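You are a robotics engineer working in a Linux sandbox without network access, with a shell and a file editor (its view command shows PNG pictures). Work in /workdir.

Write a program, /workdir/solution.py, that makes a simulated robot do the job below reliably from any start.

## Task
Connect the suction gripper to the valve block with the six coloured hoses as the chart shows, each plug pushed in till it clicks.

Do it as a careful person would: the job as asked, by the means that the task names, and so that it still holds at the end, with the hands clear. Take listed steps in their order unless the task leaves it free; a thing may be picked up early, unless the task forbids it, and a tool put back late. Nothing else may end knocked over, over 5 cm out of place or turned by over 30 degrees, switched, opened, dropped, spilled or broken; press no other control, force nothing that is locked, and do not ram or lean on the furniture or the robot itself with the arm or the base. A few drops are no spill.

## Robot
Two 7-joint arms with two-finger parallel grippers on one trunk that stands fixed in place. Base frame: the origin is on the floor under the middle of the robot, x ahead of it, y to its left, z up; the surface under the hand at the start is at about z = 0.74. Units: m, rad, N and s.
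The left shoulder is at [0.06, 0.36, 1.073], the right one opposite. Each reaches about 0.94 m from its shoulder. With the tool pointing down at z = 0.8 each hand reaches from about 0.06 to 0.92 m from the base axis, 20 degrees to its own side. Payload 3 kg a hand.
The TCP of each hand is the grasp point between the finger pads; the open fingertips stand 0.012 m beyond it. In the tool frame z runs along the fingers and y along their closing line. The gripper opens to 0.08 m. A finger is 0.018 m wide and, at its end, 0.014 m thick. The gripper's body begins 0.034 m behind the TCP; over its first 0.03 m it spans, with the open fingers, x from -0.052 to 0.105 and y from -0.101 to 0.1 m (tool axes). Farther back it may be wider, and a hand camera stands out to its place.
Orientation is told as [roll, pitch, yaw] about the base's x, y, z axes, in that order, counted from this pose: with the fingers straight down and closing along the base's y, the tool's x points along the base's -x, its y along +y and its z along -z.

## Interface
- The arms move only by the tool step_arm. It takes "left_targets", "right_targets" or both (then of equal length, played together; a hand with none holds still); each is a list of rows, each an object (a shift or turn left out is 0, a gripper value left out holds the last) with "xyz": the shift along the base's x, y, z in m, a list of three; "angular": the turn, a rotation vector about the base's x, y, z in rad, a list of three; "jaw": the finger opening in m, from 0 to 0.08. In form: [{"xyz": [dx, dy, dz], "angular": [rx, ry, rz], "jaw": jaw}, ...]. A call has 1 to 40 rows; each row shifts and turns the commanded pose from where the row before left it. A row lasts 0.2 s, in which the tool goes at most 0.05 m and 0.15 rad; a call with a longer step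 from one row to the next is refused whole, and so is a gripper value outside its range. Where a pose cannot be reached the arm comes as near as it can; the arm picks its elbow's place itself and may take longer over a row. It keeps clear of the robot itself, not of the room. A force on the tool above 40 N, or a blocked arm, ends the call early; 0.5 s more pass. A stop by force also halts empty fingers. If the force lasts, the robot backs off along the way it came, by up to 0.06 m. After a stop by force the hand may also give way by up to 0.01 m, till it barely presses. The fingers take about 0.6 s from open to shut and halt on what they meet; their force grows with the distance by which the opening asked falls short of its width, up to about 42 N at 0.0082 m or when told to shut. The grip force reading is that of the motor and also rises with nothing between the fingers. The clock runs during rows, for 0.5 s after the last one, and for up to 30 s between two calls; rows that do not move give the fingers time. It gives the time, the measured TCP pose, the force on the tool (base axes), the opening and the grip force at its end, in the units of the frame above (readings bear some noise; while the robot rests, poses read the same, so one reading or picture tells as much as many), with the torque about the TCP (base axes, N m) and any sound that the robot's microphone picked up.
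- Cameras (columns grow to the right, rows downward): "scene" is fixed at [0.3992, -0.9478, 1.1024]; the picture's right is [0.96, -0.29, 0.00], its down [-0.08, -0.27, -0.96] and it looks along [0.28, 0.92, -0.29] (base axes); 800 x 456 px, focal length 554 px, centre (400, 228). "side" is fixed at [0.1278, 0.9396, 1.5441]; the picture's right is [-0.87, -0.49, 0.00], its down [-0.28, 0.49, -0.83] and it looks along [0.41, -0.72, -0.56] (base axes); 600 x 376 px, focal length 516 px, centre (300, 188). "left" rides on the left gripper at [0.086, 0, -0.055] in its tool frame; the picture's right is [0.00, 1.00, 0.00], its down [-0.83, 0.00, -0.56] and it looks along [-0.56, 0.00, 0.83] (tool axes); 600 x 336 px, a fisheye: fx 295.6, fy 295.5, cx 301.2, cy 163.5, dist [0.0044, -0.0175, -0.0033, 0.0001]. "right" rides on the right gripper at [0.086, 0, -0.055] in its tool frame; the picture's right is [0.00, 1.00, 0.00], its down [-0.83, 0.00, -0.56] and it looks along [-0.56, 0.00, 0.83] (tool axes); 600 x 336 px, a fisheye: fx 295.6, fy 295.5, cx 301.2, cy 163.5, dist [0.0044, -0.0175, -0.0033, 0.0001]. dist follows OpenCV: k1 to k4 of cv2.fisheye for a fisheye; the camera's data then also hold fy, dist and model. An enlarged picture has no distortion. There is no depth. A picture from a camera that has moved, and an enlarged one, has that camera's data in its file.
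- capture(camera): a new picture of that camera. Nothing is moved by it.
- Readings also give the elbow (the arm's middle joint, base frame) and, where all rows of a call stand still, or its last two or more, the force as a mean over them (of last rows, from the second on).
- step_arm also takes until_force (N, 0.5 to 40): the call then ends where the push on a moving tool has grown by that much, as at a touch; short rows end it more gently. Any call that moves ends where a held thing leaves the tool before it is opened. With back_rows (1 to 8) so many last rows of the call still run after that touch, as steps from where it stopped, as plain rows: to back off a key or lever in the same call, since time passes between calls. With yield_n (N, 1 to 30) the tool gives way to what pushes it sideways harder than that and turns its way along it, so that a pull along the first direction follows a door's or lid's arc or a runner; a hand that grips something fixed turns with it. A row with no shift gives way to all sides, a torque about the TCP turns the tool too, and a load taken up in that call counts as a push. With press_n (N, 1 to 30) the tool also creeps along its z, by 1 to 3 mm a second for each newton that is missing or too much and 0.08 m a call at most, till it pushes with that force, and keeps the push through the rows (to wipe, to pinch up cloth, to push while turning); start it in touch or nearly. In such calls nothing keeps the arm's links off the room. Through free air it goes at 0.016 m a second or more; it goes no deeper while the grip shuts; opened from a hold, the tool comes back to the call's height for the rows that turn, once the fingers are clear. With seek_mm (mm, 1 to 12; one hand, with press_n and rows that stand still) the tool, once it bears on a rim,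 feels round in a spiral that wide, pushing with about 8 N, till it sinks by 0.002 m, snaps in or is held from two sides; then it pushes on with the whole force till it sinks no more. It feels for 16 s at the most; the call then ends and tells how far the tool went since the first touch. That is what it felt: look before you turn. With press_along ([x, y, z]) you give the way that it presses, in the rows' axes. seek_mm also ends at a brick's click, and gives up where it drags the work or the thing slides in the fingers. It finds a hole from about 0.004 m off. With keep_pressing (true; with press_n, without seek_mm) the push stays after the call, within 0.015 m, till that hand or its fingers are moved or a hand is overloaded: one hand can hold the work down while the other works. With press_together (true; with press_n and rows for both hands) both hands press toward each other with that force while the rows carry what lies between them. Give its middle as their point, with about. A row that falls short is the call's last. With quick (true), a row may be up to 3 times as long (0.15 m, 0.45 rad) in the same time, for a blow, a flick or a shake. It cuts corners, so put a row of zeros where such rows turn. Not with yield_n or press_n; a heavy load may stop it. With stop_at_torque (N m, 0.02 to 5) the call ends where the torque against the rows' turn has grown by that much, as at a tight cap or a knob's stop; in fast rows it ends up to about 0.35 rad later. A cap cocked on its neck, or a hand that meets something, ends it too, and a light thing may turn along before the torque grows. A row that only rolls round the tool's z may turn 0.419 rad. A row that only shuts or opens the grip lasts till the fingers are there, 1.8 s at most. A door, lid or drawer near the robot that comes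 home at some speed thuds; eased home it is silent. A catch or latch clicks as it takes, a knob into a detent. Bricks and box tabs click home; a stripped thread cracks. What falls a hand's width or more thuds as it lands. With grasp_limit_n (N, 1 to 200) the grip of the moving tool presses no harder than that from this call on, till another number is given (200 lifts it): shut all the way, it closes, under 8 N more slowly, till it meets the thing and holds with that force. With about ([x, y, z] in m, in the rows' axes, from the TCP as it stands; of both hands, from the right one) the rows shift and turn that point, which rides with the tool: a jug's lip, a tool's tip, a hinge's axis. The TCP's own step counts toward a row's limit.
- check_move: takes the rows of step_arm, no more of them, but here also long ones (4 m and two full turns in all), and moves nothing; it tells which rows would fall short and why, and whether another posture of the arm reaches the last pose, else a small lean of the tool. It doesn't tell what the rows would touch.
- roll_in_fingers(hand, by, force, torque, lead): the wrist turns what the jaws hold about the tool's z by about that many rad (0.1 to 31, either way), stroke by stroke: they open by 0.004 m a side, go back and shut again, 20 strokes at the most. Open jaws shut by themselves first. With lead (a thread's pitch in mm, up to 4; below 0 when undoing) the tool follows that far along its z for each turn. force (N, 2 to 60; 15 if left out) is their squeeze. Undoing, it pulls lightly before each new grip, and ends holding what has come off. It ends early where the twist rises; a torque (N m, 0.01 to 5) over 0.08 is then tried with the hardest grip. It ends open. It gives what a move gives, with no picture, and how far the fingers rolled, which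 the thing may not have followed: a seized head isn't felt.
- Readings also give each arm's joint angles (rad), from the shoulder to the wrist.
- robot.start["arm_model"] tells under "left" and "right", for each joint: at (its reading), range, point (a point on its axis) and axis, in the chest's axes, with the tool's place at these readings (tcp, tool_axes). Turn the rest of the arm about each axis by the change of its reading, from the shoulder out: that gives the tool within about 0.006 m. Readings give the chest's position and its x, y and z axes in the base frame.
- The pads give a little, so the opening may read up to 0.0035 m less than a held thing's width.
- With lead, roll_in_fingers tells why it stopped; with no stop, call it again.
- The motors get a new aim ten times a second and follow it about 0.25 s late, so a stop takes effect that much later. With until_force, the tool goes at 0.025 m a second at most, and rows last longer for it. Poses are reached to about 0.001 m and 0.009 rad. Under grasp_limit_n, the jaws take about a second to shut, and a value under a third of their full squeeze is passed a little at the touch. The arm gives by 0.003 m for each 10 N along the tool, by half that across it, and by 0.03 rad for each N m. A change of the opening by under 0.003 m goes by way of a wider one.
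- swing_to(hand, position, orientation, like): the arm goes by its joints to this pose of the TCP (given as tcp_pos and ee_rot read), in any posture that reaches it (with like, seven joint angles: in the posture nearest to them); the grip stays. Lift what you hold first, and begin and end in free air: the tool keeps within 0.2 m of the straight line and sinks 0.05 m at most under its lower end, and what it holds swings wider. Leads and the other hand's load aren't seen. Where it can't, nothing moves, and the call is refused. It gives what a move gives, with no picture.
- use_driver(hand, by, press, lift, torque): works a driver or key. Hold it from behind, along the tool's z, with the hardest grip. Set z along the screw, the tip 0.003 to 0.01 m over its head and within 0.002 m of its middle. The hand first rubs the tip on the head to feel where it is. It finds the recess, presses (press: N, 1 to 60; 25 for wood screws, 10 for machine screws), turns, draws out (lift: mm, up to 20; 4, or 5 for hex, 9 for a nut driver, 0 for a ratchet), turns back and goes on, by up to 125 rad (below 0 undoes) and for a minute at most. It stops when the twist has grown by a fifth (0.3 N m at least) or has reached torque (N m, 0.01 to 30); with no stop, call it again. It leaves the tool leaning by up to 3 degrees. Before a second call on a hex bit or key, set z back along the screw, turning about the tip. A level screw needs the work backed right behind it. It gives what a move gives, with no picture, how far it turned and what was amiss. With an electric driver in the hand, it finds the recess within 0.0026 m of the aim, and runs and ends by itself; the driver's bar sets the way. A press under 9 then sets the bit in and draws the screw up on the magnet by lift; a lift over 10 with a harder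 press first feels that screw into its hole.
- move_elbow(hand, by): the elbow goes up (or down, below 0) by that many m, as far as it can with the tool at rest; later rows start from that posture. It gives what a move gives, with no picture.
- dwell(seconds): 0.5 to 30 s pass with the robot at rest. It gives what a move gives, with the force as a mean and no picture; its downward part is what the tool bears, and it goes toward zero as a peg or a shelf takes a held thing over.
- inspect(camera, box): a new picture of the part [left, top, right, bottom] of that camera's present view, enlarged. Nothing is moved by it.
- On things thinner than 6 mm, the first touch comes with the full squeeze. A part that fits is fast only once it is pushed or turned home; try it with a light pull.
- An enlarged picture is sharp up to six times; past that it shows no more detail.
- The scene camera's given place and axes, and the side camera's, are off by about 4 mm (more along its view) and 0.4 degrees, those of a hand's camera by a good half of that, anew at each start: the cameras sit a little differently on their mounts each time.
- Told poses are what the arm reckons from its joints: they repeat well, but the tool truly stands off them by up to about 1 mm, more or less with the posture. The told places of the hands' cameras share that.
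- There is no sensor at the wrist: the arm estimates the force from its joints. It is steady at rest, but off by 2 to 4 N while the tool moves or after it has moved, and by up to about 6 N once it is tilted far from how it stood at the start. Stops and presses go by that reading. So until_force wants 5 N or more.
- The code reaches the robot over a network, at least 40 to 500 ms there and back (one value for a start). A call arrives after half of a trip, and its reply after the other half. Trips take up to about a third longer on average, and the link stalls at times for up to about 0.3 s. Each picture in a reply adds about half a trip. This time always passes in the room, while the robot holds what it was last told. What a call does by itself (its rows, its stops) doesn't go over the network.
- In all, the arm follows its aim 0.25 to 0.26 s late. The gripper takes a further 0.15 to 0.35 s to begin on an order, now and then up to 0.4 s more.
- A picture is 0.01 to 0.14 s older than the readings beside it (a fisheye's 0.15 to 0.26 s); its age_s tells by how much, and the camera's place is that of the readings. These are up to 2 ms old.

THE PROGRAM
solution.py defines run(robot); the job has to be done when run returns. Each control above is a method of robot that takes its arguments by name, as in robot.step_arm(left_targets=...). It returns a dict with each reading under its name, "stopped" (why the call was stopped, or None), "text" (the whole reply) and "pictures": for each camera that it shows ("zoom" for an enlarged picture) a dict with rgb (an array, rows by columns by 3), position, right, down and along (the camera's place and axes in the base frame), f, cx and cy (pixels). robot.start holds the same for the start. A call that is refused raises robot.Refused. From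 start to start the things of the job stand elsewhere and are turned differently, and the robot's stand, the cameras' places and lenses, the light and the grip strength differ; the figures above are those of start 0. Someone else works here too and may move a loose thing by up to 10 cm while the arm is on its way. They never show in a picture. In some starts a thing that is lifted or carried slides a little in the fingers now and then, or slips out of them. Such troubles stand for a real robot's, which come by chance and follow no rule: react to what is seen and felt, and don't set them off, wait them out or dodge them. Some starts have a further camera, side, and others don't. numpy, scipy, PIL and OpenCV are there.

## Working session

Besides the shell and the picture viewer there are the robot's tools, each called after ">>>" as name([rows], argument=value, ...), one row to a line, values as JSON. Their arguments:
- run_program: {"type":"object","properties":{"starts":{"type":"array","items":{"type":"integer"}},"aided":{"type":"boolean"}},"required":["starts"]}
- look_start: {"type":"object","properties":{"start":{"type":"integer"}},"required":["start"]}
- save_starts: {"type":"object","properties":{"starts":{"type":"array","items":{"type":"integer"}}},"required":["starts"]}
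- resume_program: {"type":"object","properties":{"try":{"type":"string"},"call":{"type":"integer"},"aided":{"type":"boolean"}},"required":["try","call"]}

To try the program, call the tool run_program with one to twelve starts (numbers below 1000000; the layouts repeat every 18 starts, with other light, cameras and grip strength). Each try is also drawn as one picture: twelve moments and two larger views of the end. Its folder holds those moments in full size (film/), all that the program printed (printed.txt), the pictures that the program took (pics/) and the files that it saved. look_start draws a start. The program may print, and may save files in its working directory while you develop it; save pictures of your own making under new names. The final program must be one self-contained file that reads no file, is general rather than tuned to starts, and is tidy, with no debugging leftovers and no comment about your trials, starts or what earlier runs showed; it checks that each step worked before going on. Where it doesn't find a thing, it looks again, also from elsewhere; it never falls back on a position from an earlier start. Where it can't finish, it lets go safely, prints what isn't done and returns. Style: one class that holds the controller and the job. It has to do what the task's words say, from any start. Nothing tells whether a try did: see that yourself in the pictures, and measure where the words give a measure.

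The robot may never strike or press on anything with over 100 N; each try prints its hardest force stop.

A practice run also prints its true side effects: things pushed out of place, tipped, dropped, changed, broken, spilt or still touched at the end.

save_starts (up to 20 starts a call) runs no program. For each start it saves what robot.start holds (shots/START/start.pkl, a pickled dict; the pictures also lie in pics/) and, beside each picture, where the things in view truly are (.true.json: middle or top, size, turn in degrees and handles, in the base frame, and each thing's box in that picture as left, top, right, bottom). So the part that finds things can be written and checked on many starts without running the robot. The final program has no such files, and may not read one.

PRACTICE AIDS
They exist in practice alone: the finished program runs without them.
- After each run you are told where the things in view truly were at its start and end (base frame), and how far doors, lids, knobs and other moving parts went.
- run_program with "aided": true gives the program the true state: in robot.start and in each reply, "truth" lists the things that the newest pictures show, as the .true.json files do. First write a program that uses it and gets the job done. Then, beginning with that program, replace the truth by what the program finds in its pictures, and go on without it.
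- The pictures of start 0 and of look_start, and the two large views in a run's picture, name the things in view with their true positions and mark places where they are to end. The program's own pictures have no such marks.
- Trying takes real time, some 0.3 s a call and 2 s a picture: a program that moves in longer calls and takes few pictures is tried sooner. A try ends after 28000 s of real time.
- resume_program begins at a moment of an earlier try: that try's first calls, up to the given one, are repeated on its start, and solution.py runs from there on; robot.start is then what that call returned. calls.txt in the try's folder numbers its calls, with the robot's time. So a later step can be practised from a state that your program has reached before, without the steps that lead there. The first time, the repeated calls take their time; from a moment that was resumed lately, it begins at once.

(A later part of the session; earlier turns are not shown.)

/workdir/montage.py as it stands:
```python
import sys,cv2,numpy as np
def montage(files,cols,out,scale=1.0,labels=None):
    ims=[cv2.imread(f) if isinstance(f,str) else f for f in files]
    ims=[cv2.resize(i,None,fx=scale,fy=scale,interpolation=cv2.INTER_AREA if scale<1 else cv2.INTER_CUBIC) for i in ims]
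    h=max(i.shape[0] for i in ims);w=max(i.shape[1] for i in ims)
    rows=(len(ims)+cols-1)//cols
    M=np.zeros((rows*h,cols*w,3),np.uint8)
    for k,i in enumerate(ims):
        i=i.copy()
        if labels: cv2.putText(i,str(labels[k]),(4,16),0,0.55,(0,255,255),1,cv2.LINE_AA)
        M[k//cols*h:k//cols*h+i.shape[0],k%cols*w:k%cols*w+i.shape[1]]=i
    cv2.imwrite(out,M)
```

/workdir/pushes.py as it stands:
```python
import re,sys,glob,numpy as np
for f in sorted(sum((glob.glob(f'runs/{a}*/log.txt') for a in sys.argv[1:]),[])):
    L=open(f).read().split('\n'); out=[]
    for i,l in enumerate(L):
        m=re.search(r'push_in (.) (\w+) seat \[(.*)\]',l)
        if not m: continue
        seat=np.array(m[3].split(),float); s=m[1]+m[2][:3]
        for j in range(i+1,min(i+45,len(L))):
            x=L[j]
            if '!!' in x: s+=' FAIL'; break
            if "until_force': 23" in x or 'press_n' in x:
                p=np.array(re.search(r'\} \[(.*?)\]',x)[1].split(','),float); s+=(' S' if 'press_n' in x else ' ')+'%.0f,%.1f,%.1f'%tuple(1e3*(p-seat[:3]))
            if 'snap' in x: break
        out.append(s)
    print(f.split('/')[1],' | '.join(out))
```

>>> run_program(starts=[9,1,4,7,3,10,16,17])

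```text
start 9: the program ran to its end; ended at 496 s after 222 calls; force stops 0; side effects: none; picture: runs/012_start9/film.png
truly, at the start (base frame, m): blue hose middle [0.646, -0.125, 0.743]; blue hose plug middle [0.646, 0.187, 0.747], turned -180.0 degrees; blue hose plug middle [0.646, -0.436, 0.747], turned -180.0 degrees; red hose middle [0.544, -0.065, 0.743]; red hose plug middle [0.547, 0.246, 0.747], turned 179.0 degrees; red hose plug middle [0.54, -0.377, 0.747], turned 179.0 degrees; yellow hose middle [0.683, 0.095, 0.743]; yellow hose plug middle [0.673, 0.407, 0.747], turned -178.0 degrees; yellow hose plug middle [0.692, -0.216, 0.747], turned -178.0 degrees; green hose middle [0.586, -0.122, 0.743]; green hose plug middle [0.585, 0.189, 0.747], turned -180.0 degrees; green hose plug middle [0.587, -0.434, 0.747], turned -180.0 degrees; black hose middle [0.865, -0.112, 0.743]; black hose plug middle [0.881, 0.199, 0.747], turned 177.0 degrees; black hose plug middle [0.848, -0.423, 0.747], turned 177.0 degrees; orange hose middle [0.632, -0.03, 0.743]
truly, at the end (base frame, m): blue hose middle [0.664, 0.004, 0.757]; blue hose plug middle [0.764, 0.25, 0.776], turned 91.0 degrees; blue hose plug middle [0.764, -0.236, 0.776], turned -90.0 degrees; red hose middle [0.628, 0.026, 0.757]; red hose plug middle [0.764, 0.212, 0.776], turned 90.0 degrees; red hose plug middle [0.764, -0.16, 0.776], turned -90.0 degrees; yellow hose middle [0.67, -0.068, 0.754]; yellow hose plug middle [0.764, 0.174, 0.776], turned 91.0 degrees; yellow hose plug middle [0.764, -0.312, 0.776], turned -90.0 degrees; green hose middle [0.622, -0.032, 0.755]; green hose plug middle [0.764, 0.136, 0.776], turned 90.0 degrees; green hose plug middle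 [0.764, -0.198, 0.776], turned -90.0 degrees; black hose middle [0.65, -0.12, 0.754]; black hose plug middle [0.764, 0.098, 0.776], turned 91.0 degrees; black hose plug middle [0.764, -0.35, 0.776], turned -92.0 degrees; orange hose middle [0.647, -0.085, 0.756]
All six hoses are connected.
clock 495.9 wall 985

start 1: the program ran to its end; ended at 908 s after 385 calls; force stops 0; side effects: none; picture: runs/012_start1/film.png
truly, at the start (base frame, m): blue hose middle [0.691, -0.191, 0.744]; blue hose plug middle [0.759, 0.11, 0.747], turned 163.0 degrees; blue hose plug middle [0.676, -0.5, 0.747], turned -179.0 degrees; red hose middle [0.551, -0.178, 0.743]; red hose plug middle [0.539, 0.134, 0.747], turned -178.0 degrees; red hose plug middle [0.563, -0.489, 0.747], turned -178.0 degrees; yellow hose middle [0.738, -0.075, 0.743]; yellow hose plug middle [0.695, 0.23, 0.747], turned -179.0 degrees; yellow hose plug middle [0.744, -0.377, 0.747], turned 165.0 degrees; green hose middle [0.606, -0.21, 0.743]; green hose plug middle [0.591, 0.102, 0.747], turned -177.0 degrees; green hose plug middle [0.621, -0.521, 0.747], turned -177.0 degrees; black hose middle [0.715, -0.224, 0.744]; black hose plug middle [0.763, 0.078, 0.747], turned 158.0 degrees; black hose plug middle [0.709, -0.534, 0.747], turned 178.0 degrees; orange hose middle [0.645, -0.035, 0.743]
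truly, at the end (base frame, m): blue hose middle [0.662, -0.092, 0.758]; blue hose plug middle [0.764, 0.149, 0.776], turned 91.0 degrees; blue hose plug middle [0.763, -0.336, 0.776], turned -92.0 degrees; red hose middle [0.628, -0.075, 0.759]; red hose plug middle [0.764, 0.112, 0.776], turned 90.0 degrees; red hose plug middle [0.764, -0.26, 0.776], turned -90.0 degrees; yellow hose middle [0.674, -0.176, 0.755]; yellow hose plug middle [0.764, 0.073, 0.776], turned 91.0 degrees; yellow hose plug middle [0.764, -0.412, 0.776], turned 91.0 degrees; green hose middle [0.624, -0.145, 0.756]; green hose plug middle [0.764, 0.036, 0.776], turned 90.0 degrees; green hose plug middle [0.764, -0.299, 0.776], turned -89.0 degrees; black hose middle [0.659, -0.215, 0.754]; black hose plug middle [0.764, -0.002, 0.776], turned 90.0 degrees; black hose plug middle [0.763, -0.45, 0.776], turned -91.0 degrees; orange hose middle [0.625, -0.196, 0.755]
All six hoses are connected.
clock 907.8 wall 1864

start 4: the program ran to its end; ended at 553 s after 242 calls; force stops 0; side effects: red hose a on the floor; red hose b on the floor; green hose a on the floor; green hose b on the floor; picture: runs/012_start4/film.png
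truly, at the start (base frame, m): blue hose middle [0.753, -0.151, 0.743]; blue hose plug middle [0.744, 0.161, 0.747], turned -176.0 degrees; blue hose plug middle [0.784, -0.459, 0.747], turned -165.0 degrees; red hose middle [0.568, 0.023, 0.743]; red hose plug middle [0.596, 0.333, 0.747], turned 175.0 degrees; red hose plug middle [0.523, -0.285, 0.747], turned 166.0 degrees; yellow hose middle [0.721, 0.019, 0.743]; yellow hose plug middle [0.738, 0.33, 0.747], turned 177.0 degrees; yellow hose plug middle [0.707, -0.291, 0.747], turned -176.0 degrees; green hose middle [0.605, -0.147, 0.744]; green hose plug middle [0.594, 0.162, 0.747], turned -174.0 degrees; green hose plug middle [0.657, -0.45, 0.747], turned -157.0 degrees; black hose middle [0.707, 0.056, 0.745]; black hose plug middle [0.657, 0.363, 0.747], turned -172.0 degrees; black hose plug middle [0.741, -0.251, 0.747], turned 176.0 degrees; orange hose middle [0.612, -0.088, 0.743]
truly, at the end (base frame, m): blue hose middle [0.671, -0.003, 0.76]; blue hose plug middle [0.764, 0.249, 0.776], turned 91.0 degrees; blue hose plug middle [0.764, -0.236, 0.776], turned -91.0 degrees; red hose middle [0.534, 0.343, 0.003]; red hose plug middle [0.346, 0.128, 0.007], turned -48.0 degrees; red hose plug middle [0.535, 0.606, 0.007], turned 25.0 degrees; yellow hose middle [0.668, -0.066, 0.758]; yellow hose plug middle [0.764, 0.174, 0.776], turned 90.0 degrees; yellow hose plug middle [0.764, -0.312, 0.776], turned -90.0 degrees; green hose middle [0.459, -0.384, 0.004]; green hose plug middle [0.553, -0.659, 0.007], turned 175.0 degrees; green hose plug middle [0.233, -0.194, 0.007], turned -118.0 degrees; black hose middle [0.659, -0.116, 0.755]; black hose plug middle [0.764, 0.097, 0.776], turned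 91.0 degrees; black hose plug middle [0.763, -0.35, 0.776], turned -91.0 degrees; orange hose middle [0.637, -0.078, 0.755]
Not connected: red, green.
clock 552.4 wall 1144

start 7: the program ran to its end; ended at 603 s after 240 calls; force stops 0; side effects: none; picture: runs/012_start7/film.png
truly, at the start (base frame, m): blue hose middle [0.699, -0.066, 0.744]; blue hose plug middle [0.705, 0.245, 0.747], turned -177.0 degrees; blue hose plug middle [0.682, -0.375, 0.747], turned -175.0 degrees; red hose middle [0.598, 0.072, 0.743]; red hose plug middle [0.587, 0.384, 0.747], turned -178.0 degrees; red hose plug middle [0.609, -0.239, 0.747], turned -179.0 degrees; yellow hose middle [0.777, 0.066, 0.743]; yellow hose plug middle [0.755, 0.377, 0.747], turned -176.0 degrees; yellow hose plug middle [0.798, -0.244, 0.747], turned -176.0 degrees; green hose middle [0.686, -0.081, 0.743]; green hose plug middle [0.648, 0.227, 0.747], turned -174.0 degrees; green hose plug middle [0.721, -0.39, 0.747], turned -174.0 degrees; black hose middle [0.802, -0.05, 0.743]; black hose plug middle [0.786, 0.261, 0.747], turned -177.0 degrees; black hose plug middle [0.818, -0.361, 0.747], turned -177.0 degrees; orange hose middle [0.669, 0.076, 0.744]
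truly, at the end (base frame, m): blue hose middle [0.717, 0.058, 0.756]; blue hose plug middle [0.814, 0.299, 0.776], turned 91.0 degrees; blue hose plug middle [0.814, -0.186, 0.776], turned -90.0 degrees; red hose middle [0.678, 0.075, 0.756]; red hose plug middle [0.814, 0.262, 0.776], turned 90.0 degrees; red hose plug middle [0.814, -0.11, 0.775], turned -90.0 degrees; yellow hose middle [0.716, -0.021, 0.756]; yellow hose plug middle [0.814, 0.223, 0.776], turned 91.0 degrees; yellow hose plug middle [0.814, -0.262, 0.776], turned -91.0 degrees; green hose middle [0.673, 0.005, 0.755]; green hose plug middle [0.814, 0.186, 0.776], turned 90.0 degrees; green hose plug middle [0.814, -0.148, 0.776], turned -90.0 degrees; black hose middle [0.709, -0.069, 0.753]; black hose plug middle [0.814, 0.148, 0.776], turned 91.0 degrees; black hose plug middle [0.813, -0.3, 0.776], turned -91.0 degrees; orange hose middle [0.674, -0.045, 0.757]
All six hoses are connected.
clock 603.1 wall 1262

start 3: the program ran to its end; ended at 518 s after 215 calls; force stops 0; side effects: none; picture: runs/012_start3/film.png
truly, at the start (base frame, m): blue hose middle [0.697, -0.139, 0.744]; blue hose plug middle [0.721, 0.162, 0.747], turned 157.0 degrees; blue hose plug middle [0.718, -0.448, 0.747], turned 178.0 degrees; red hose middle [0.542, 0.088, 0.743]; red hose plug middle [0.55, 0.399, 0.747], turned 179.0 degrees; red hose plug middle [0.525, -0.223, 0.747], turned 173.0 degrees; yellow hose middle [0.722, 0.074, 0.745]; yellow hose plug middle [0.738, 0.384, 0.747], turned -178.0 degrees; yellow hose plug middle [0.641, -0.22, 0.747], turned 150.0 degrees; green hose middle [0.566, 0.001, 0.743]; green hose plug middle [0.592, 0.311, 0.747], turned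 175.0 degrees; green hose plug middle [0.538, -0.309, 0.747], turned 172.0 degrees; black hose middle [0.666, -0.07, 0.743]; black hose plug middle [0.662, 0.241, 0.747], turned 179.0 degrees; black hose plug middle [0.676, -0.382, 0.747], turned -179.0 degrees; orange hose middle [0.662, -0.01, 0.748]
truly, at the end (base frame, m): blue hose middle [0.668, 0.0, 0.758]; blue hose plug middle [0.764, 0.249, 0.776], turned 91.0 degrees; blue hose plug middle [0.763, -0.236, 0.776], turned -92.0 degrees; red hose middle [0.628, 0.025, 0.757]; red hose plug middle [0.764, 0.212, 0.776], turned 90.0 degrees; red hose plug middle [0.764, -0.16, 0.776], turned -91.0 degrees; yellow hose middle [0.668, -0.07, 0.756]; yellow hose plug middle [0.764, 0.173, 0.776], turned 92.0 degrees; yellow hose plug middle [0.763, -0.312, 0.776], turned -91.0 degrees; green hose middle [0.621, -0.03, 0.756]; green hose plug middle [0.764, 0.136, 0.776], turned 90.0 degrees; green hose plug middle [0.764, -0.198, 0.776], turned -90.0 degrees; black hose middle [0.662, -0.117, 0.758]; black hose plug middle [0.764, 0.098, 0.776], turned 90.0 degrees; black hose plug middle [0.764, -0.35, 0.776], turned -90.0 degrees; orange hose middle [0.645, -0.081, 0.758]
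All six hoses are connected.
clock 517.3 wall 1155

start 10: the program ran to its end; ended at 445 s after 214 calls; force stops 0; side effects: none; picture: runs/012_start10/film.png
truly, at the start (base frame, m): blue hose middle [0.752, 0.008, 0.743]; blue hose plug middle [0.758, 0.32, 0.747], turned 179.0 degrees; blue hose plug middle [0.747, -0.303, 0.747], turned 179.0 degrees; red hose middle [0.607, 0.069, 0.744]; red hose plug middle [0.645, 0.377, 0.747], turned 172.0 degrees; red hose plug middle [0.548, -0.236, 0.747], turned 166.0 degrees; yellow hose middle [0.688, 0.01, 0.743]; yellow hose plug middle [0.698, 0.322, 0.747], turned 178.0 degrees; yellow hose plug middle [0.679, -0.301, 0.747], turned 178.0 degrees; green hose middle [0.577, -0.048, 0.743]; green hose plug middle [0.588, 0.249, 0.747], turned 157.0 degrees; green hose plug middle [0.578, -0.349, 0.747], turned 163.0 degrees; black hose middle [0.708, -0.121, 0.743]; black hose plug middle [0.717, 0.191, 0.747], turned 178.0 degrees; black hose plug middle [0.699, -0.432, 0.747], turned 178.0 degrees; orange hose middle [0.643, -0.025, 0.743]
truly, at the end (base frame, m): blue hose middle [0.671, 0.008, 0.756]; blue hose plug middle [0.764, 0.25, 0.776], turned 91.0 degrees; blue hose plug middle [0.764, -0.236, 0.776], turned -91.0 degrees; red hose middle [0.63, 0.022, 0.754]; red hose plug middle [0.764, 0.212, 0.776], turned 90.0 degrees; red hose plug middle [0.764, -0.16, 0.776], turned -90.0 degrees; yellow hose middle [0.67, -0.067, 0.757]; yellow hose plug middle [0.764, 0.174, 0.776], turned 91.0 degrees; yellow hose plug middle [0.764, -0.312, 0.776], turned -90.0 degrees; green hose middle [0.621, -0.031, 0.757]; green hose plug middle [0.764, 0.136, 0.776], turned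 90.0 degrees; green hose plug middle [0.764, -0.198, 0.775], turned -90.0 degrees; black hose middle [0.651, -0.128, 0.753]; black hose plug middle [0.764, 0.098, 0.776], turned 91.0 degrees; black hose plug middle [0.764, -0.35, 0.776], turned -90.0 degrees; orange hose middle [0.623, -0.101, 0.756]
All six hoses are connected.
clock 444.7 wall 934

start 16: the program ran to its end; ended at 442 s after 218 calls; force stops 0; side effects: none; picture: runs/012_start16/film.png
truly, at the start (base frame, m): blue hose middle [0.752, 0.029, 0.743]; blue hose plug middle [0.736, 0.34, 0.747], turned -177.0 degrees; blue hose plug middle [0.768, -0.282, 0.747], turned -177.0 degrees; red hose middle [0.555, 0.089, 0.743]; red hose plug middle [0.561, 0.4, 0.747], turned 179.0 degrees; red hose plug middle [0.549, -0.223, 0.747], turned 179.0 degrees; yellow hose middle [0.7, 0.026, 0.743]; yellow hose plug middle [0.697, 0.338, 0.747], turned -179.0 degrees; yellow hose plug middle [0.703, -0.285, 0.747], turned -179.0 degrees; green hose middle [0.566, -0.056, 0.743]; green hose plug middle [0.575, 0.255, 0.747], turned 178.0 degrees; green hose plug middle [0.557, -0.368, 0.747], turned 178.0 degrees; black hose middle [0.733, -0.063, 0.743]; black hose plug middle [0.709, 0.247, 0.747], turned -176.0 degrees; black hose plug middle [0.757, -0.374, 0.747], turned -176.0 degrees; orange hose middle [0.632, -0.069, 0.743]
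truly, at the end (base frame, m): blue hose middle [0.673, 0.007, 0.754]; blue hose plug middle [0.764, 0.25, 0.776], turned 91.0 degrees; blue hose plug middle [0.764, -0.236, 0.776], turned -90.0 degrees; red hose middle [0.628, 0.026, 0.756]; red hose plug middle [0.764, 0.212, 0.776], turned 90.0 degrees; red hose plug middle [0.764, -0.16, 0.775], turned -90.0 degrees; yellow hose middle [0.671, -0.069, 0.755]; yellow hose plug middle [0.764, 0.174, 0.776], turned 91.0 degrees; yellow hose plug middle [0.764, -0.312, 0.776], turned -90.0 degrees; green hose middle [0.622, -0.032, 0.756]; green hose plug middle [0.764, 0.136, 0.776], turned 90.0 degrees; green hose plug middle [0.764, -0.198, 0.776], turned -90.0 degrees; black hose middle [0.65, -0.127, 0.755]; black hose plug middle [0.764, 0.097, 0.776], turned 91.0 degrees; black hose plug middle [0.763, -0.35, 0.776], turned -90.0 degrees; orange hose middle [0.622, -0.108, 0.755]
All six hoses are connected.
clock 441.8 wall 924

start 17: the program ran to its end; ended at 551 s after 237 calls; force stops 0; side effects: none; picture: runs/012_start17/film.png
truly, at the start (base frame, m): blue hose middle [0.726, -0.157, 0.746]; blue hose plug middle [0.539, 0.044, 0.747], turned -104.0 degrees; blue hose plug middle [0.771, -0.45, 0.747], turned -178.0 degrees; red hose middle [0.61, 0.049, 0.744]; red hose plug middle [0.67, 0.353, 0.747], turned 176.0 degrees; red hose plug middle [0.559, -0.256, 0.747], turned 179.0 degrees; yellow hose middle [0.718, 0.087, 0.745]; yellow hose plug middle [0.76, 0.396, 0.747], turned -5.0 degrees; yellow hose plug middle [0.669, -0.22, 0.747], turned -8.0 degrees; green hose middle [0.59, -0.062, 0.743]; green hose plug middle [0.575, 0.246, 0.747], turned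 175.0 degrees; green hose plug middle [0.578, -0.364, 0.747], turned 158.0 degrees; black hose middle [0.726, -0.014, 0.743]; black hose plug middle [0.72, 0.295, 0.747], turned 176.0 degrees; black hose plug middle [0.74, -0.323, 0.747], turned 175.0 degrees; orange hose middle [0.627, -0.009, 0.745]
truly, at the end (base frame, m): blue hose middle [0.669, 0.001, 0.755]; blue hose plug middle [0.764, 0.249, 0.776], turned 92.0 degrees; blue hose plug middle [0.764, -0.236, 0.776], turned -90.0 degrees; red hose middle [0.629, 0.027, 0.756]; red hose plug middle [0.764, 0.212, 0.776], turned 90.0 degrees; red hose plug middle [0.764, -0.16, 0.776], turned -90.0 degrees; yellow hose middle [0.667, -0.071, 0.757]; yellow hose plug middle [0.764, 0.173, 0.776], turned -88.0 degrees; yellow hose plug middle [0.764, -0.312, 0.776], turned 90.0 degrees; green hose middle [0.621, -0.032, 0.758]; green hose plug middle [0.764, 0.136, 0.776], turned 90.0 degrees; green hose plug middle [0.764, -0.198, 0.776], turned -90.0 degrees; black hose middle [0.661, -0.12, 0.756]; black hose plug middle [0.764, 0.098, 0.776], turned 90.0 degrees; black hose plug middle [0.764, -0.35, 0.776], turned -90.0 degrees; orange hose middle [0.622, -0.105, 0.755]
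All six hoses are connected.
clock 550.7 wall 1193
```

```bash
cd /workdir && cp -r src src_012 && W=170 ./hl 012 4
```

```text
19 NEXT black call 15 m001
19 take l: black READY [.656 .349 .755 1.697 .26] c=.00 > lR c=.00 1.3 m002
42 drawing [.663 .515 .835 1.686 .26] 1.19
48 drawing [.664 .558 .835 1.69 .26] 1.86
48 take r: black SHALLOW [.736 -.064 .757 -1.535 .1] c=.30 > rS c=.30 1.5 m004 | IN r | IN l
102 NEXT orange call 48 m005
102 take l: orange READY [.64 .202 .755 1.587 .26] c=.00 > lR c=.00 1.39 m006
123 drawing [.642 .504 .835 1.562 .26] 1.04
[heard: thud, thud, thud]
129 drawing [.642 .561 .835 1.571 .26] 3.8
134 drawing None inf
140 drawing None inf
140 RELAY [([.64, .55, .9]), ([.64, .55, 1.24]), ([.65, .45, 1.39]), ([.65, -.01, 1.39]), ([.65, 0. , 1.31]), ([.65, .13, 1.2]), ([.65, .29, 1.05]), ([.65, .43, .92]), ([
166 drawing [.655 .575 .835 1.427 .26] 2.2
166 take r: orange plug [.564 -.058 .753 1.391 0.] c=1.68 > rp d=-.014 c=1.73 1.62 m011
182 laying r: ([.633, -.543, .773, 1.571, 0. ,]), l: ([.633, .038, .82 , 1.571, .26 ,])
201 drawing [.631 .083 .835 1.567 .26] .82
201 take r: orange READY [.637 -.541 .755 -1.308 .26] c=.00 > rR c=.00 1.53 m013 | IN l | IN r
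267 NEXT blue call 113 m014
267 take r: blue plug [.782 -.449 .753 1.839 0.] c=1.68 > rp c=1.68 1.57 m015
282 laying r: ([.633, -.44 , .772, 1.571, 0. ,])
304 take r: blue READY [.63 -.449 .755 -1.994 .26] c=.00 > rR c=.00 1.46 m017
322 drawing [.644 -.582 .835 -1.741 .26] 3.03
327 drawing [.644 -.659 .835 -1.571 .26] 3.8
327 take l: blue SHALLOW [.74 -.005 .757 1.497 .1] c=.30 > lS c=.30 1.54 m019 | IN l | IN r
392 NEXT yellow call 167 m020
392 take l: yellow plug [.735 .33 .753 1.513 0.] c=1.68 > lR c=.00 1.34 m021
412 drawing [.704 .524 .835 1.595 .26] .91
421 drawing [.703 .565 .835 1.579 .26] 1.64
421 take r: yellow READY [.708 -.06 .755 -1.581 .26] c=.00 > rR c=.00 1.5 m023 | IN l | IN r
496 !! next_hose no loose hose was found that can be taken
496 Trying again: no loose hose was found that can be taken.
496 put_down
521 !! next_hose no loose hose was found that can be taken
521 Trying again: no loose hose was found that can be taken.
521 put_down
547 !! next_hose no loose hose was found that can be taken
547 Trying again: no loose hose was found that can be taken.
547 put_down
552 END wall 1144
```

View /workdir/runs/012_start4/film.png

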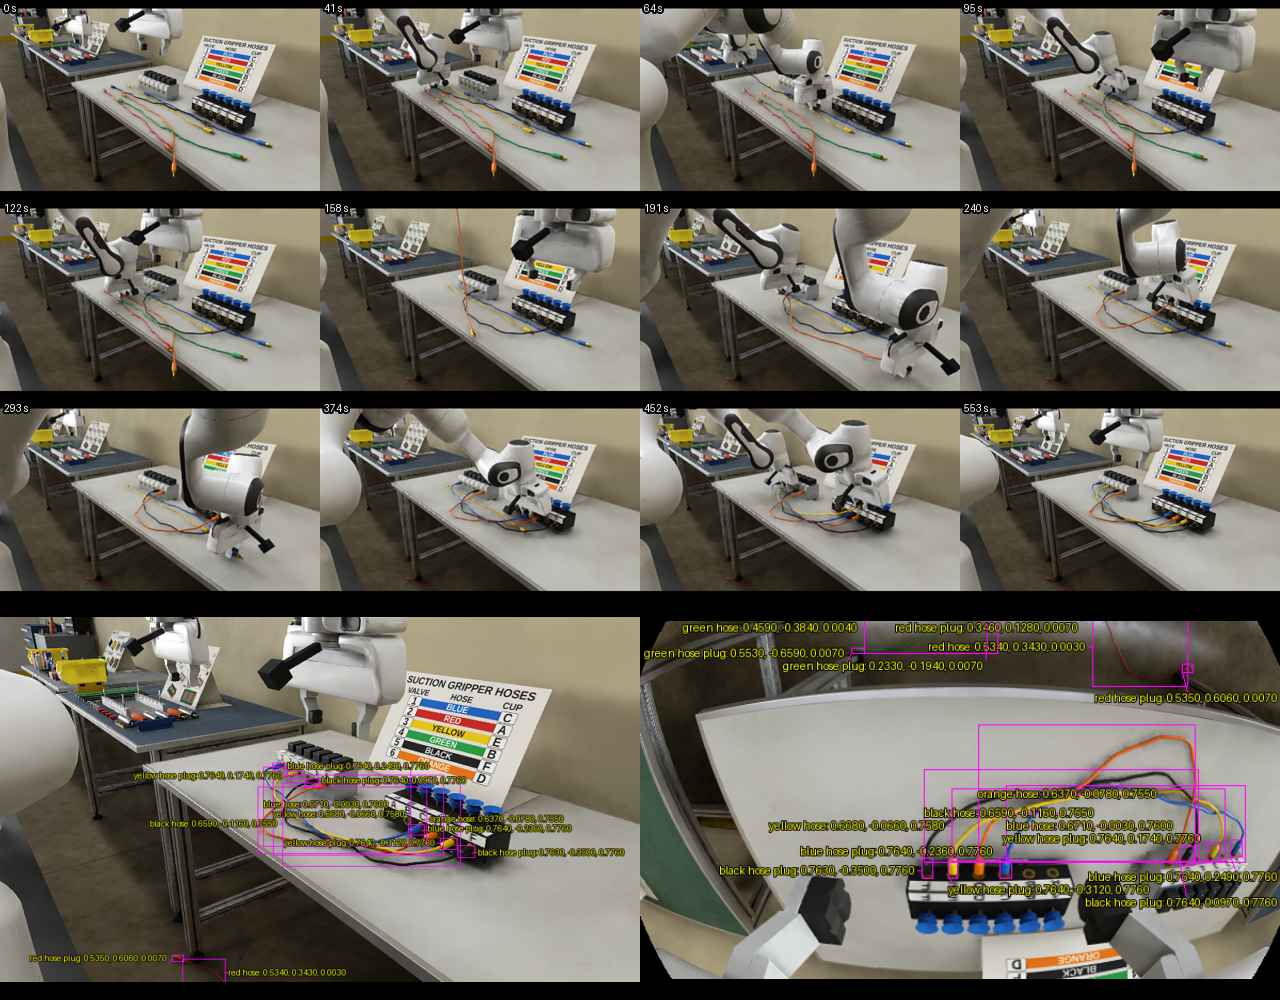

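```bash
cd /workdir && python -c "
import glob
from montage import montage
montage([glob.glob('runs/012_start4/m%03d_*.jpg'%k)[0] for k in (1,5,7,8)],2,'v/a.png')"; W=220 ./hl 012 4 100 135 -a | grep -v "^1[01]. #"
```

```text
102 ends red {'l': (([.593, .332]), 2.5), 'r': (([.521, -.281]), 2.53)}
102 ends orange {'l': (([.64 , .213]), 2.54), 'r': (([.477, -.35]), 2.17)}
102 ends yellow {'l': (([.735, .328]), 2.21), 'r': (([.704, -.288]), 2.42)}
102 ends green {'l': (([.597, .16]), 2.52), 'r': (([.657, -.449]), 2.42)}
102 ends blue {'l': (([.741, .157]), 2.44), 'r': (([.781, -.457]), 2.45)}
102 NEXT orange call 48 m005_next
102 take {'l': 'orange READY [.64 .202 .755 1.587 .26] d=.009 jaw=.026 c=.00'}
113 close l orange READY [.643 .208 .755 1.567 .26] d=.009 jaw=.026 c=.00 1.39 m006_close
121 #54 l n=12 {'until_force': 8} [.6423, .2086, .7555] [.003, -.257, 1.561] err [-.5 .2 .8] F [.5, -.3, -1.4] w .0264 J [.7 .8 -.4 1.9 .1 .6 1.9]
123 #55 l n=1 [.6423, .2086, .7555] [.003, -.257, 1.561] err [-.5 .2 .8] F [.7, -.3, -1.5] w .0121 J [.7 .8 -.4 1.9 .1 .6 1.9]
123 gripped l .0121
123 drawing [.642 .504 .835 1.562 .26] 1.04
123 draw left [.6424 .504 .835 1.5625 .26]
128 #56 l n=21 [.6423, .5039, .8354] [-.002, -.262, 1.56] err [-.1 -.1 .4] F [.5, -1.3, -2.0] w .0121 J [.4 .6 -.6 2.1 .1 .5 1.4]
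['heard: thud, thud, thud']
129 #57 r n=4 [.4989, -.2978, 1.0338] [.003, -.01, .007] err [-.3 1.4 -1.2] F [.6, .0, .3] w .08 J [-.2 -.3 .3 2.5 .1 .9]
129 ends orange {}
129 m007_map
129 drawing [.642 .561 .835 1.571 .26] 3.8
129 draw left [.6424 .5608 .835 1.5708 .26]
132 #59 l n=5 [.643, .5609, .8349] [.0, -.26, 1.569] err [.6 .1 -.1] F [-.8, .2, -.3] w .0121 J [.2 .6 -.5 2. .1 .5 1.3]
134 #60 r n=4 [.499, -.2976, 1.0338] [.003, -.01, .008] err [-.2 1.6 -1.2] F [.7, -.2, .9] w .08 J [-.2 -.3 .3 2.5 .1 .9]
134 ends orange {}
134 m008_map
134 drawing None inf
```

View /workdir/v/a.png

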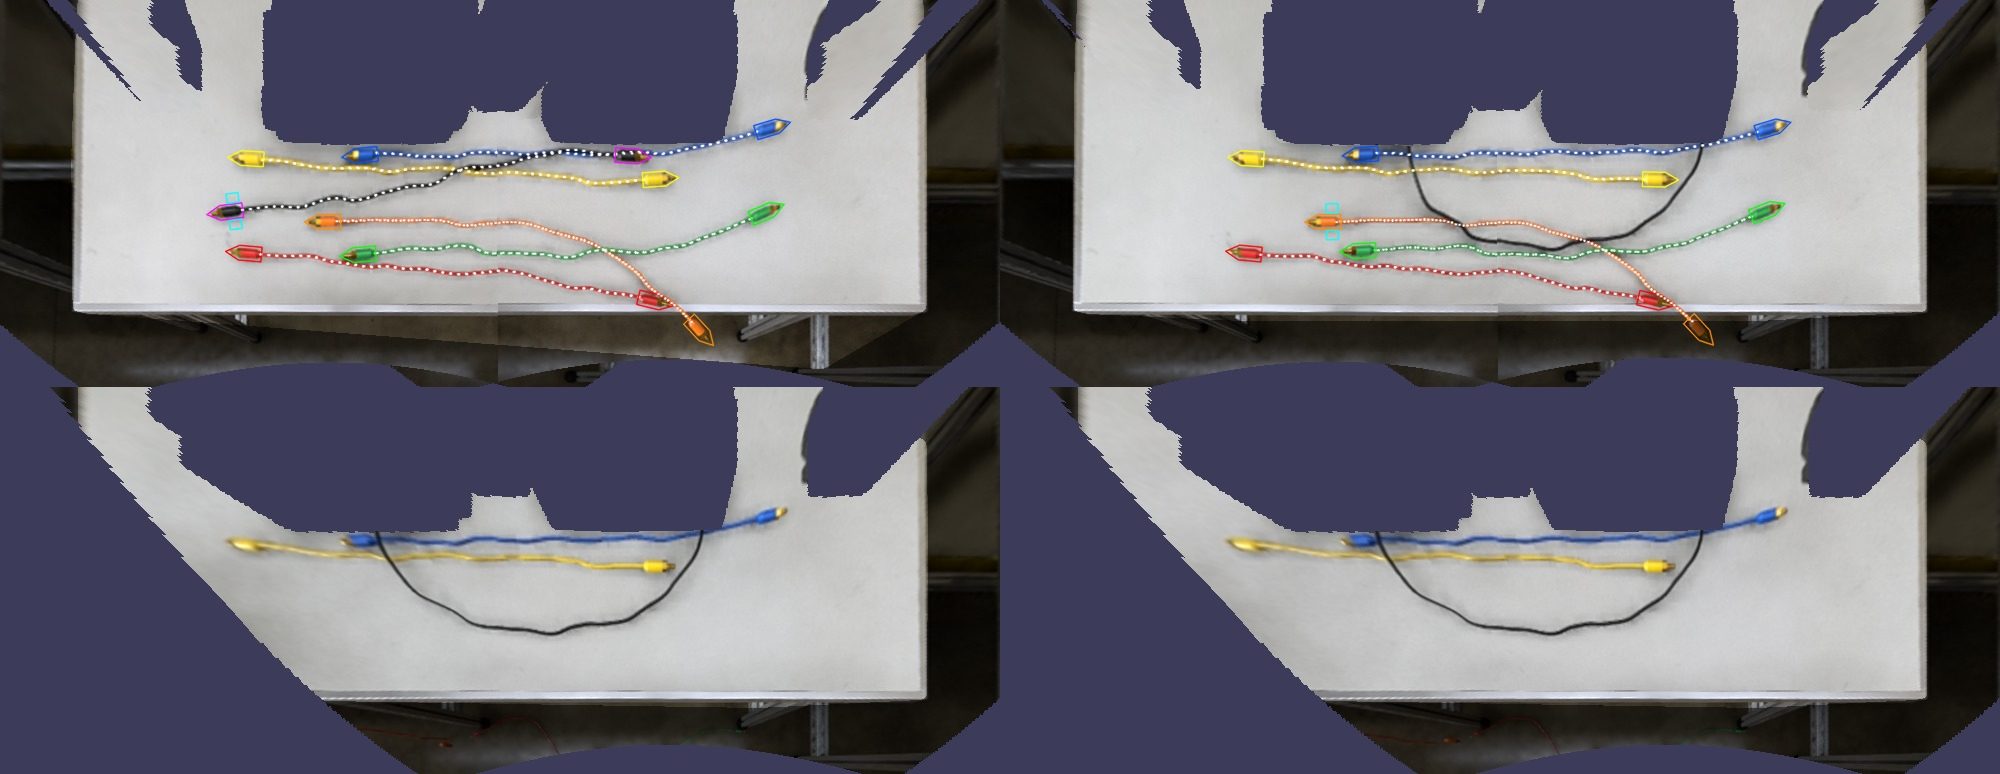

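```bash
cd /workdir; W=150 ./hl 012 1; echo ----; W=150 ./hl 012 9 0 200
```

```text
18 NEXT black call 15 m001
18 take r: black SHALLOW [.708 -.526 .757 -1.604 .1] jaw=.023 c=.40 > rR c=.00 1.54 m002
38 drawing [.704 -.761 .835 -1.571 .15] 3.8
44 drawing None inf
51 drawing None inf
51 RELAY [([.7 , -.75, .9]), ([.7 , -.75, 1.24]), ([.61, -.65, 1.39]), ([.61, -.03, 1.39]), ([.61, -.04, 1.31]), ([.61, -.17, 1.2]), ([.61, -.33, 1.05
78 drawing [.614 -.761 .835 -1.571 .15] 3.8
78 take l: black plug [.586 .005 .756 -1.016 0.] c=1.98 > lp c=1.98 1.54 m006
91 laying l: ([.614, .22 , .777, -1.571, 0. ,]), r: ([.614, -.34 , .82 , -1.571, .15 ,])
107 drawing [.613 -.381 .835 -1.568 .15] .82
107 take l: black READY [.609 .244 .755 1.637 .26] c=.00 > lR c=.00 1.46 m008 | IN l | IN r
160 NEXT blue call 69 m009
160 take r: blue plug [.675 -.518 .754 -1.525 -.2] d=-.014 c=1.83 > rp d=-.014 c=1.73 1.59 m010
179 laying r: ([.654, -.625, .773, -1.571, 0. ,])
197 take r: blue READY [.651 -.604 .755 -1.571 .26] c=.00 > rR c=.00 1.5 m012
212 drawing [.653 -.761 .835 -1.571 .26] 3.8
212 take l: blue hose [.69 -.126 .754 1.375 -.2] d=.138 jaw=.015 c=2.94 > lh d=.138 c=2.94 m013
226 laying l: ([.576, .224, .773, 1.134, -.2 ,]), r: ([.594, -.218, .82 , -1.571, .26 ,])
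245 drawing [.609 -.279 .835 -1.581 .26] .82
245 take l: blue READY [.626 .344 .755 1.19 .26] c=.00 > lR c=.00 1.46 m015 | IN l | IN r
294 NEXT yellow call 125 m016
294 take r: yellow plug [.764 -.51 .759 -1.42 -.5] c=2.23 > rp d=-.014 c=1.83 1.37 m017
312 laying r: ([.654, -.605, .775, -1.571, -.2 ,])
331 take r: yellow SHALLOW [.655 -.584 .757 -1.7 .1] c=.30 > rR c=.00 1.1 m019
347 drawing [.653 -.761 .835 -1.571 .26] 3.8
347 take l: yellow hose [.703 -.123 .754 1.55 -.2] d=.155 jaw=.017 c=3.10 > lh d=.144 c=2.99 m020
361 laying l: ([.573, .219, .773, 1.014, -.2 ,]), r: ([.594, -.218, .82 , -1.571, .26 ,])
379 drawing [.612 -.28 .835 -1.589 .26] .82
379 take l: yellow READY [.64 .34 .755 .96 .26] c=.00 > lR c=.00 1.23 m022 | IN l | IN r
[the right tool went since the first touch: [.0066, .0013, .0028], stopped in row 3 (right hand): it sank and bears again, or is held from two sides; the commanded pose is now the measured one]
[the right tool went since the first touch: [.0072, .0012, .0026], stopped in row 3 (right hand): it sank and bears again, or is held from two sides; the commanded pose is now the measured one] | IN push_in
438 Trying again: the yellow plug in the right hand did not click.
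438 laying r: ([.694, -.182, .775, -1.571, .26 ,])
457 take r: yellow hose [.713 -.162 .752 1.295 0.] d=.066 jaw=.017 c=2.19 > rh d=.054 c=2.08 m024
472 MISSED r None
476 take r: yellow hose [.717 -.169 .752 1.333 0.] d=.072 jaw=.017 c=2.24 > rh d=.072 c=2.24 m026
495 MISSED r .0
499 take r: yellow hose [.714 -.183 .754 1.338 -.2] d=.089 jaw=.017 c=2.51 > rh d=.089 c=2.51 m028
518 MISSED r .0
522 take r: yellow hose [.683 -.239 .754 .73 .2] d=.149 jaw=.017 c=3.05 > rh d=.132 c=2.88 m030
536 laying r: ([.602, -.151, .776, -.12 , .2 ,])
553 SWING right [2.066, .464, -2.206, 2.454, .44, 1.021, -.429] [.035, -.278, -.124, 2.475, -.044, .937, -.056] None
559 take r: yellow SHALLOW [.695 -.209 .757 -1.285 .1] c=.30 > rS c=.30 1.3 m032 | IN r
[the right tool went since the first touch: [.0061, .0015, .0041], stopped in row 3 (right hand): it sank and bears again, or is held from two sides; the commanded pose is now the measured one]
[the right tool went since the first touch: [.0065, .0017, .0028], stopped in row 3 (right hand): it sank and bears again, or is held from two sides; the commanded pose is now the measured one] | IN push_in
603 Trying again: the yellow plug in the right hand did not click.
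603 laying r: ([.694, -.182, .777, -1.571, .1 ,])
622 take r: yellow hose [.682 -.205 .754 .838 .2] d=.132 jaw=.017 c=2.88
629 close r None None m034
633 take r: yellow hose [.67 -.218 .752 .719 0.] d=.149 jaw=.014 c=2.95
640 close r None None m036
644 take r: yellow hose [.705 -.164 .752 1.38 0.] d=.083 jaw=.017 c=3.85
652 close r None None m038
657 take r: yellow hose [.671 -.218 .752 .729 0.] d=.149 jaw=.015 c=4.45
664 close r None None m040
664 Trying again: the plugs of the yellow hose could not be got at.
664 put_down
668 NEXT yellow call 277 m041
668 take r: yellow plug [.746 -.142 .758 -.059 .2] c=2.08 > rS c=.30 .98 m042 | IN r
[the right tool went since the first touch: [.0053, .0008, .0016], stopped in row 3 (right hand): it sank and bears again, or is held from two sides; the commanded pose is now the measured one]
716 NEXT orange call 298 m043
716 take l: orange READY [.664 .264 .755 1.399 .26] c=.00 > lR c=.00 1.49 m044
734 drawing [.657 .29 .835 1.525 .26] 2.62
734 take r: orange SHALLOW [.63 -.336 .757 -1.671 .1] c=1.80 > rS c=1.80 1.57 m045 | IN r | IN l
783 NEXT green call 327 m046
783 take l: green READY [.634 .087 .755 1.323 .26] c=.00, r: green READY [.618 -.51 .755 -1.475 .26] c=.00 > lS c=.30 1.45 m047 > rR c=.00 1.48 m048 | IN l | IN r
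844 NEXT red call 356 m049
844 take l: red READY [.539 .121 .755 1.583 .26] c=.00, r: red READY [.56 -.479 .755 -1.541 .26] c=.00 > lR c=.00 1.48 m050 > rR c=.00 1.51 m051 | IN l | IN r
899 check_ports
907 END wall 1864
----
30 NEXT black call 21 m001
30 take r: black plug [.847 -.437 .757 1.511 .2 -.12] d=-.014 c=1.89 > rp d=-.014 c=1.89 1.42 m002
48 RELAY [([.79, -.65, .9]), ([.74, -.65, 1.24]), ([.61, -.55, 1.39]), ([.61, -.11, 1.39]), ([.61, -.12, 1.31]), ([.61, -.25, 1.2]), ([.61, -.41, 1.05
75 laying r: ([.634, -.564, .778, 1.571, .2 ,])
92 take r: black READY [.632 -.563 .755 -1.982 .26] c=.00, l: black SHALLOW [.651 -.07 .757 1.559 .1] c=.30 > rR c=.00 1.45 m004 > lS c=.30 1.52 m005 | IN l | IN r
154 NEXT yellow call 69 m006
154 take l: yellow READY [.671 .397 .755 1.607 .26] c=.00 > lR c=.00 1.41 m007
173 drawing [.675 .511 .835 1.605 .26] .87
178 drawing [.675 .547 .835 1.605 .26] .94
178 take r: yellow READY [.698 -.078 .755 -1.517 .26] c=.00 > rR c=.00 1.42 m009 | IN l
```

```bash
cd /workdir && for s in 7 17 3; do echo "-- $s"; W=150 ./hl 012 $s | grep -v drawing; done; python pushes.py 012 | tail -15
```

```text
-- 7
23 NEXT black call 15 m001
23 take r: black plug [.815 -.355 .756 -1.457 -.5] c=1.93 > rp d=-.014 c=1.83 1.59 m002
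44 laying r: ([.683, -.475, .774, -1.571, -.2 ,])
65 take r: black READY [.684 -.448 .755 -1.623 .26] c=.00 > rR c=.00 1.48 m004
95 RELAY [([.68, -.6 , .9]), ([.68, -.6 , 1.24]), ([.68, -.5 , 1.39]), ([.68, -.04, 1.39]), ([.68, -.05, 1.31]), ([.68, -.18, 1.2]), ([.68, -.34, 1.05
123 take l: black SHALLOW [.655 .01 .757 1.725 .1] c=.30 > lS c=.30 1.46 m008 | IN l
[the left tool went since the first touch: [.0006, .0011, .0003], stopped in row 3 (left hand): it sank and bears again, or is held from two sides; the commanded pose is now the measured one] | IN r
194 NEXT yellow call 75 m009
194 take r: yellow plug [.781 -.344 .756 -1.597 -.5] d=-.014 c=1.98 > rp d=-.014 c=1.98 1.34 m010
216 laying r: ([.683, -.475, .776, -1.571, -.5 ,])
237 take r: yellow READY [.681 -.446 .755 -1.614 .26] c=.00 > rR c=.00 1.42 m012
260 take l: yellow SHALLOW [.749 .021 .757 1.48 .1] c=.30 > lR c=.00 1.27 m014 | IN l | IN r
317 NEXT blue call 122 m015
317 take r: blue READY [.67 -.365 .755 -1.637 .26] c=.00, l: blue SHALLOW [.703 .23 .757 1.631 .1] c=.30 > rR c=.00 1.47 m016 > lS c=.30 1.53 m017 | IN l | IN r
384 NEXT green call 149 m018
384 take l: green READY [.647 .212 .755 1.633 .26] c=.00, r: green READY [.719 -.378 .755 -1.482 .26] c=.00 > lR c=.00 1.45 m019 > rR c=.00 1.47 m020 | IN l | IN r
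450 NEXT orange call 177 m021
450 take l: orange READY [.681 .379 .755 1.672 .26] c=.00 > lR c=.00 1.48 m022
473 take r: orange SHALLOW [.622 -.133 .757 -1.625 .1] c=.30 > rS c=.30 1.58 m024 | IN r | IN l
531 NEXT red call 211 m025
531 take l: red READY [.587 .37 .755 1.59 .26] c=.00, r: red READY [.607 -.227 .755 -1.553 .26] c=.00 > lR c=.06 1.49 m026 > rR c=.00 1.5 m027 | IN l | IN r
593 check_ports
603 END wall 1262
-- 17
18 NEXT blue call 15 m001
18 take r: blue plug [.771 -.443 .753 1.615 0.] c=1.68 > rp c=1.68 1.57 m002
39 laying r: ([.632, -.443, .773, 1.571, 0. ,])
58 take r: blue READY [.632 -.448 .755 -1.791 .26] c=.00 > rR c=.00 1.49 m004
75 take l: blue plug [.527 .052 .753 -.37 0.] d=-.014 c=1.73 > lp d=-.014 c=1.73 1.62 m005
86 laying l: ([.632, .422, .773, -1.571, 0. ,]), r: ([.632, -.159, .82 , -1.571, .26 ,])
104 take l: blue READY [.628 .409 .755 1.689 .26] c=.00 > lR c=.00 1.48 m007 | IN l | IN r
157 NEXT yellow call 70 m008
157 take l: yellow READY [.756 .382 .755 1.451 .26] c=.00 > lR c=.00 1.27 m009
182 take r: yellow SHALLOW [.663 -.047 .757 -1.716 .1] c=1.80 > rS c=1.80 1.33 m011 | IN r | IN l
233 NEXT black call 102 m012
233 take l: black plug [.72 .309 .756 1.481 -.5] d=-.014 c=1.98 > lp d=-.014 c=1.83 1.6 m013
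253 laying l: ([.632, .422, .775, 1.571, -.2 ,])
273 take l: black READY [.63 .394 .755 1.589 .26] c=.00 > lR c=.00 1.48 m015
293 take r: black READY [.704 -.073 .755 -1.397 .26] c=.00 > rR c=.00 1.46 m017 | IN l | IN r
344 NEXT orange call 147 m018
344 take l: orange READY [.607 .285 .755 1.468 .26] c=.00 > lR c=.00 1.52 m019
368 take r: orange SHALLOW [.625 -.004 .757 -1.667 .1] c=1.80 > rS c=1.80 1.55 m021 | IN r | IN l
422 NEXT red call 180 m022
422 take l: red READY [.668 .339 .755 1.468 .26] c=.00, r: red READY [.562 -.246 .755 -1.645 .26] c=.00 > lR c=.00 1.5 m023 > rR c=.00 1.5 m024 | IN l | IN r
484 NEXT green call 208 m025
484 take l: green READY [.573 .232 .755 1.489 .26] c=.00, r: green READY [.581 -.357 .755 -1.862 .26] c=.00 > lR c=.00 1.47 m026 > rR c=.00 1.47 m027 | IN l | IN r
541 check_ports
550 END wall 1193
-- 3
20 NEXT yellow call 15 m001
20 take l: yellow READY [.738 .374 .755 1.562 .26] c=.00 > lR c=.00 1.38 m002
49 take r: yellow plug [.659 -.045 .756 1.31 0.] c=1.98 > rp d=-.014 c=2.03 1.4 m004
66 laying r: ([.634, -.443, .777, 1.571, 0. ,]), l: ([.634, .139, .82 , 1.571, .26 ,])
85 take r: yellow READY [.629 -.435 .755 -1.696 .26] c=.00 > rR c=.00 1.47 m006 | IN l | IN r
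141 NEXT blue call 61 m007
141 take r: blue READY [.718 -.435 .755 -1.545 .26] c=.00 > rR c=.00 1.48 m008
169 take l: blue SHALLOW [.7 -.044 .757 1.492 .1] c=.30 > lS c=.30 1.53 m010 | IN l | IN r
224 NEXT orange call 94 m011
224 take r: orange READY [.607 -.262 .755 -1.645 .26] c=.00 > rR c=.00 1.49 m012
243 take l: orange plug [.709 .352 .753 1.454 0.] d=-.014 c=1.73 > lR c=.00 1.63 m013 | IN l | IN r
298 NEXT black call 125 m014
298 take l: black READY [.662 .229 .755 1.539 .26] c=.00 > lS c=.30 1.51 m015
323 take r: black SHALLOW [.666 -.087 .757 -1.504 .1] c=.30 > rS c=.30 1.49 m017 | IN l | IN r
379 NEXT green call 157 m018
379 take l: green READY [.591 .301 .755 1.472 .26] c=.00, r: green READY [.539 -.295 .755 -1.719 .26] c=.00 > lR c=.00 1.47 m019 > rR c=.06 1.46 m020 | IN r | IN l
445 NEXT red call 185 m021
445 take l: red READY [.549 .39 .755 1.533 .26] c=.00, r: red READY [.527 -.208 .755 -1.625 .26] jaw=.022 c=.20 > lR c=.00 1.5 m022 > rS c=.30 1.48 m023 | IN r | IN l
508 check_ports
517 END wall 1155
012_start1 lbla 4,0.2,0.2 | rbla 0,1.6,0.2 | lblu 2,0.1,0.5 | rblu 4,1.7,0.6 | lyel 3,0.0,0.7 | ryel -9,0.7,0.3 S-3,2.2,2.9 -9,0.7,-0.1 S-2,2.1,2.6 FAIL | ryel -10,0.1,-0.5 S-4,1.7,3.1 -10,0.0,-0.1 S-3,1.7,2.5 FAIL | ryel -18,0.5,0.6 S-13,1.3,2.2 -6,1.8,-4.5 | rora 2,1.7,0.5 | lora 3,-0.3,-0.1 | lgre 4,0.0,0.5 | rgre 4,1.5,0.4 | lred 3,0.1,0.5 | rred 4,1.5,0.8
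012_start10 rblu 4,0.6,0.8 | lblu 2,-0.1,0.5 | lbla 2,-0.1,0.3 | rbla 1,0.5,0.9 | lyel -1,-0.2,1.0 | ryel 4,0.2,1.0 | lred 3,-0.1,0.6 | rred 4,0.8,1.5 | rora 4,0.6,1.1 | lora 3,-0.1,0.9 | lgre 2,0.0,0.5 | rgre 4,0.6,0.8
012_start16 rblu 5,0.2,1.0 | lblu 3,-0.4,0.8 | rbla 5,0.0,-1.4 | lbla 1,-0.9,0.6 | lyel 3,-0.2,0.5 | ryel 3,0.1,0.5 | lora 3,-0.7,0.6 | rora 4,0.0,0.9 | lgre 2,-0.8,0.5 | rgre 5,0.1,0.9 | lred 1,-0.6,0.1 | rred 4,-0.1,0.4
012_start17 lblu 1,1.8,0.0 | rblu 2,1.4,0.9 | ryel 2,1.6,0.5 | lyel 2,1.6,0.5 | lbla 2,1.8,-0.1 | rbla 2,1.3,0.3 | rora 3,1.3,0.2 | lora 2,1.9,-0.2 | lred 2,1.9,-0.1 | rred 4,1.5,0.8 | lgre 2,1.9,0.6 | rgre 2,1.6,0.7
012_start3 lyel 3,-1.0,0.3 | ryel 0,-0.7,0.5 | lblu 4,-0.7,0.4 | rblu 2,-0.9,-0.1 | lora 1,-0.7,-0.1 | rora 3,-0.8,-0.2 | lbla 3,-0.5,0.8 | rbla 2,-1.1,0.5 | rgre 3,-1.0,0.5 | lgre 3,-0.5,0.1 | rred 3,-1.0,0.6 | lred 3,-0.8,0.6
012_start4 rbla 0,-1.2,-0.2 | lbla 2,-0.3,0.5 | lora 5,-0.2,0.9 | rora 3,-1.1,0.7 | lblu 4,-0.4,0.8 | rblu 3,-1.4,1.0 | lyel 2,-0.1,0.8 | ryel 1,-1.5,0.9
012_start7 lbla -4,0.6,0.1 S-4,1.8,0.4 1,0.8,-2.9 | rbla 3,0.5,0.8 | lyel 2,1.0,0.4 | ryel 3,0.6,0.6 | lblu 1,0.9,0.2 | rblu 5,0.3,0.5 | lgre 3,1.0,0.5 | rgre 4,0.7,0.6 | rora 3,0.5,0.6 | lora 3,0.8,0.1 | lred 2,0.6,0.5 | rred 5,0.3,0.1
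012_start9 lbla -0,0.4,0.3 | rbla 1,0.1,1.0 | lyel 3,0.8,0.5 | ryel 2,0.3,0.6 | rora 2,0.4,1.3 | lora 2,0.7,0.7 | lblu 4,0.6,0.2 | rblu 3,0.3,0.9 | lgre 3,0.6,0.6 | rgre 2,0.4,0.6 | lred 3,0.9,0.4 | rred 3,0.6,0.5
```

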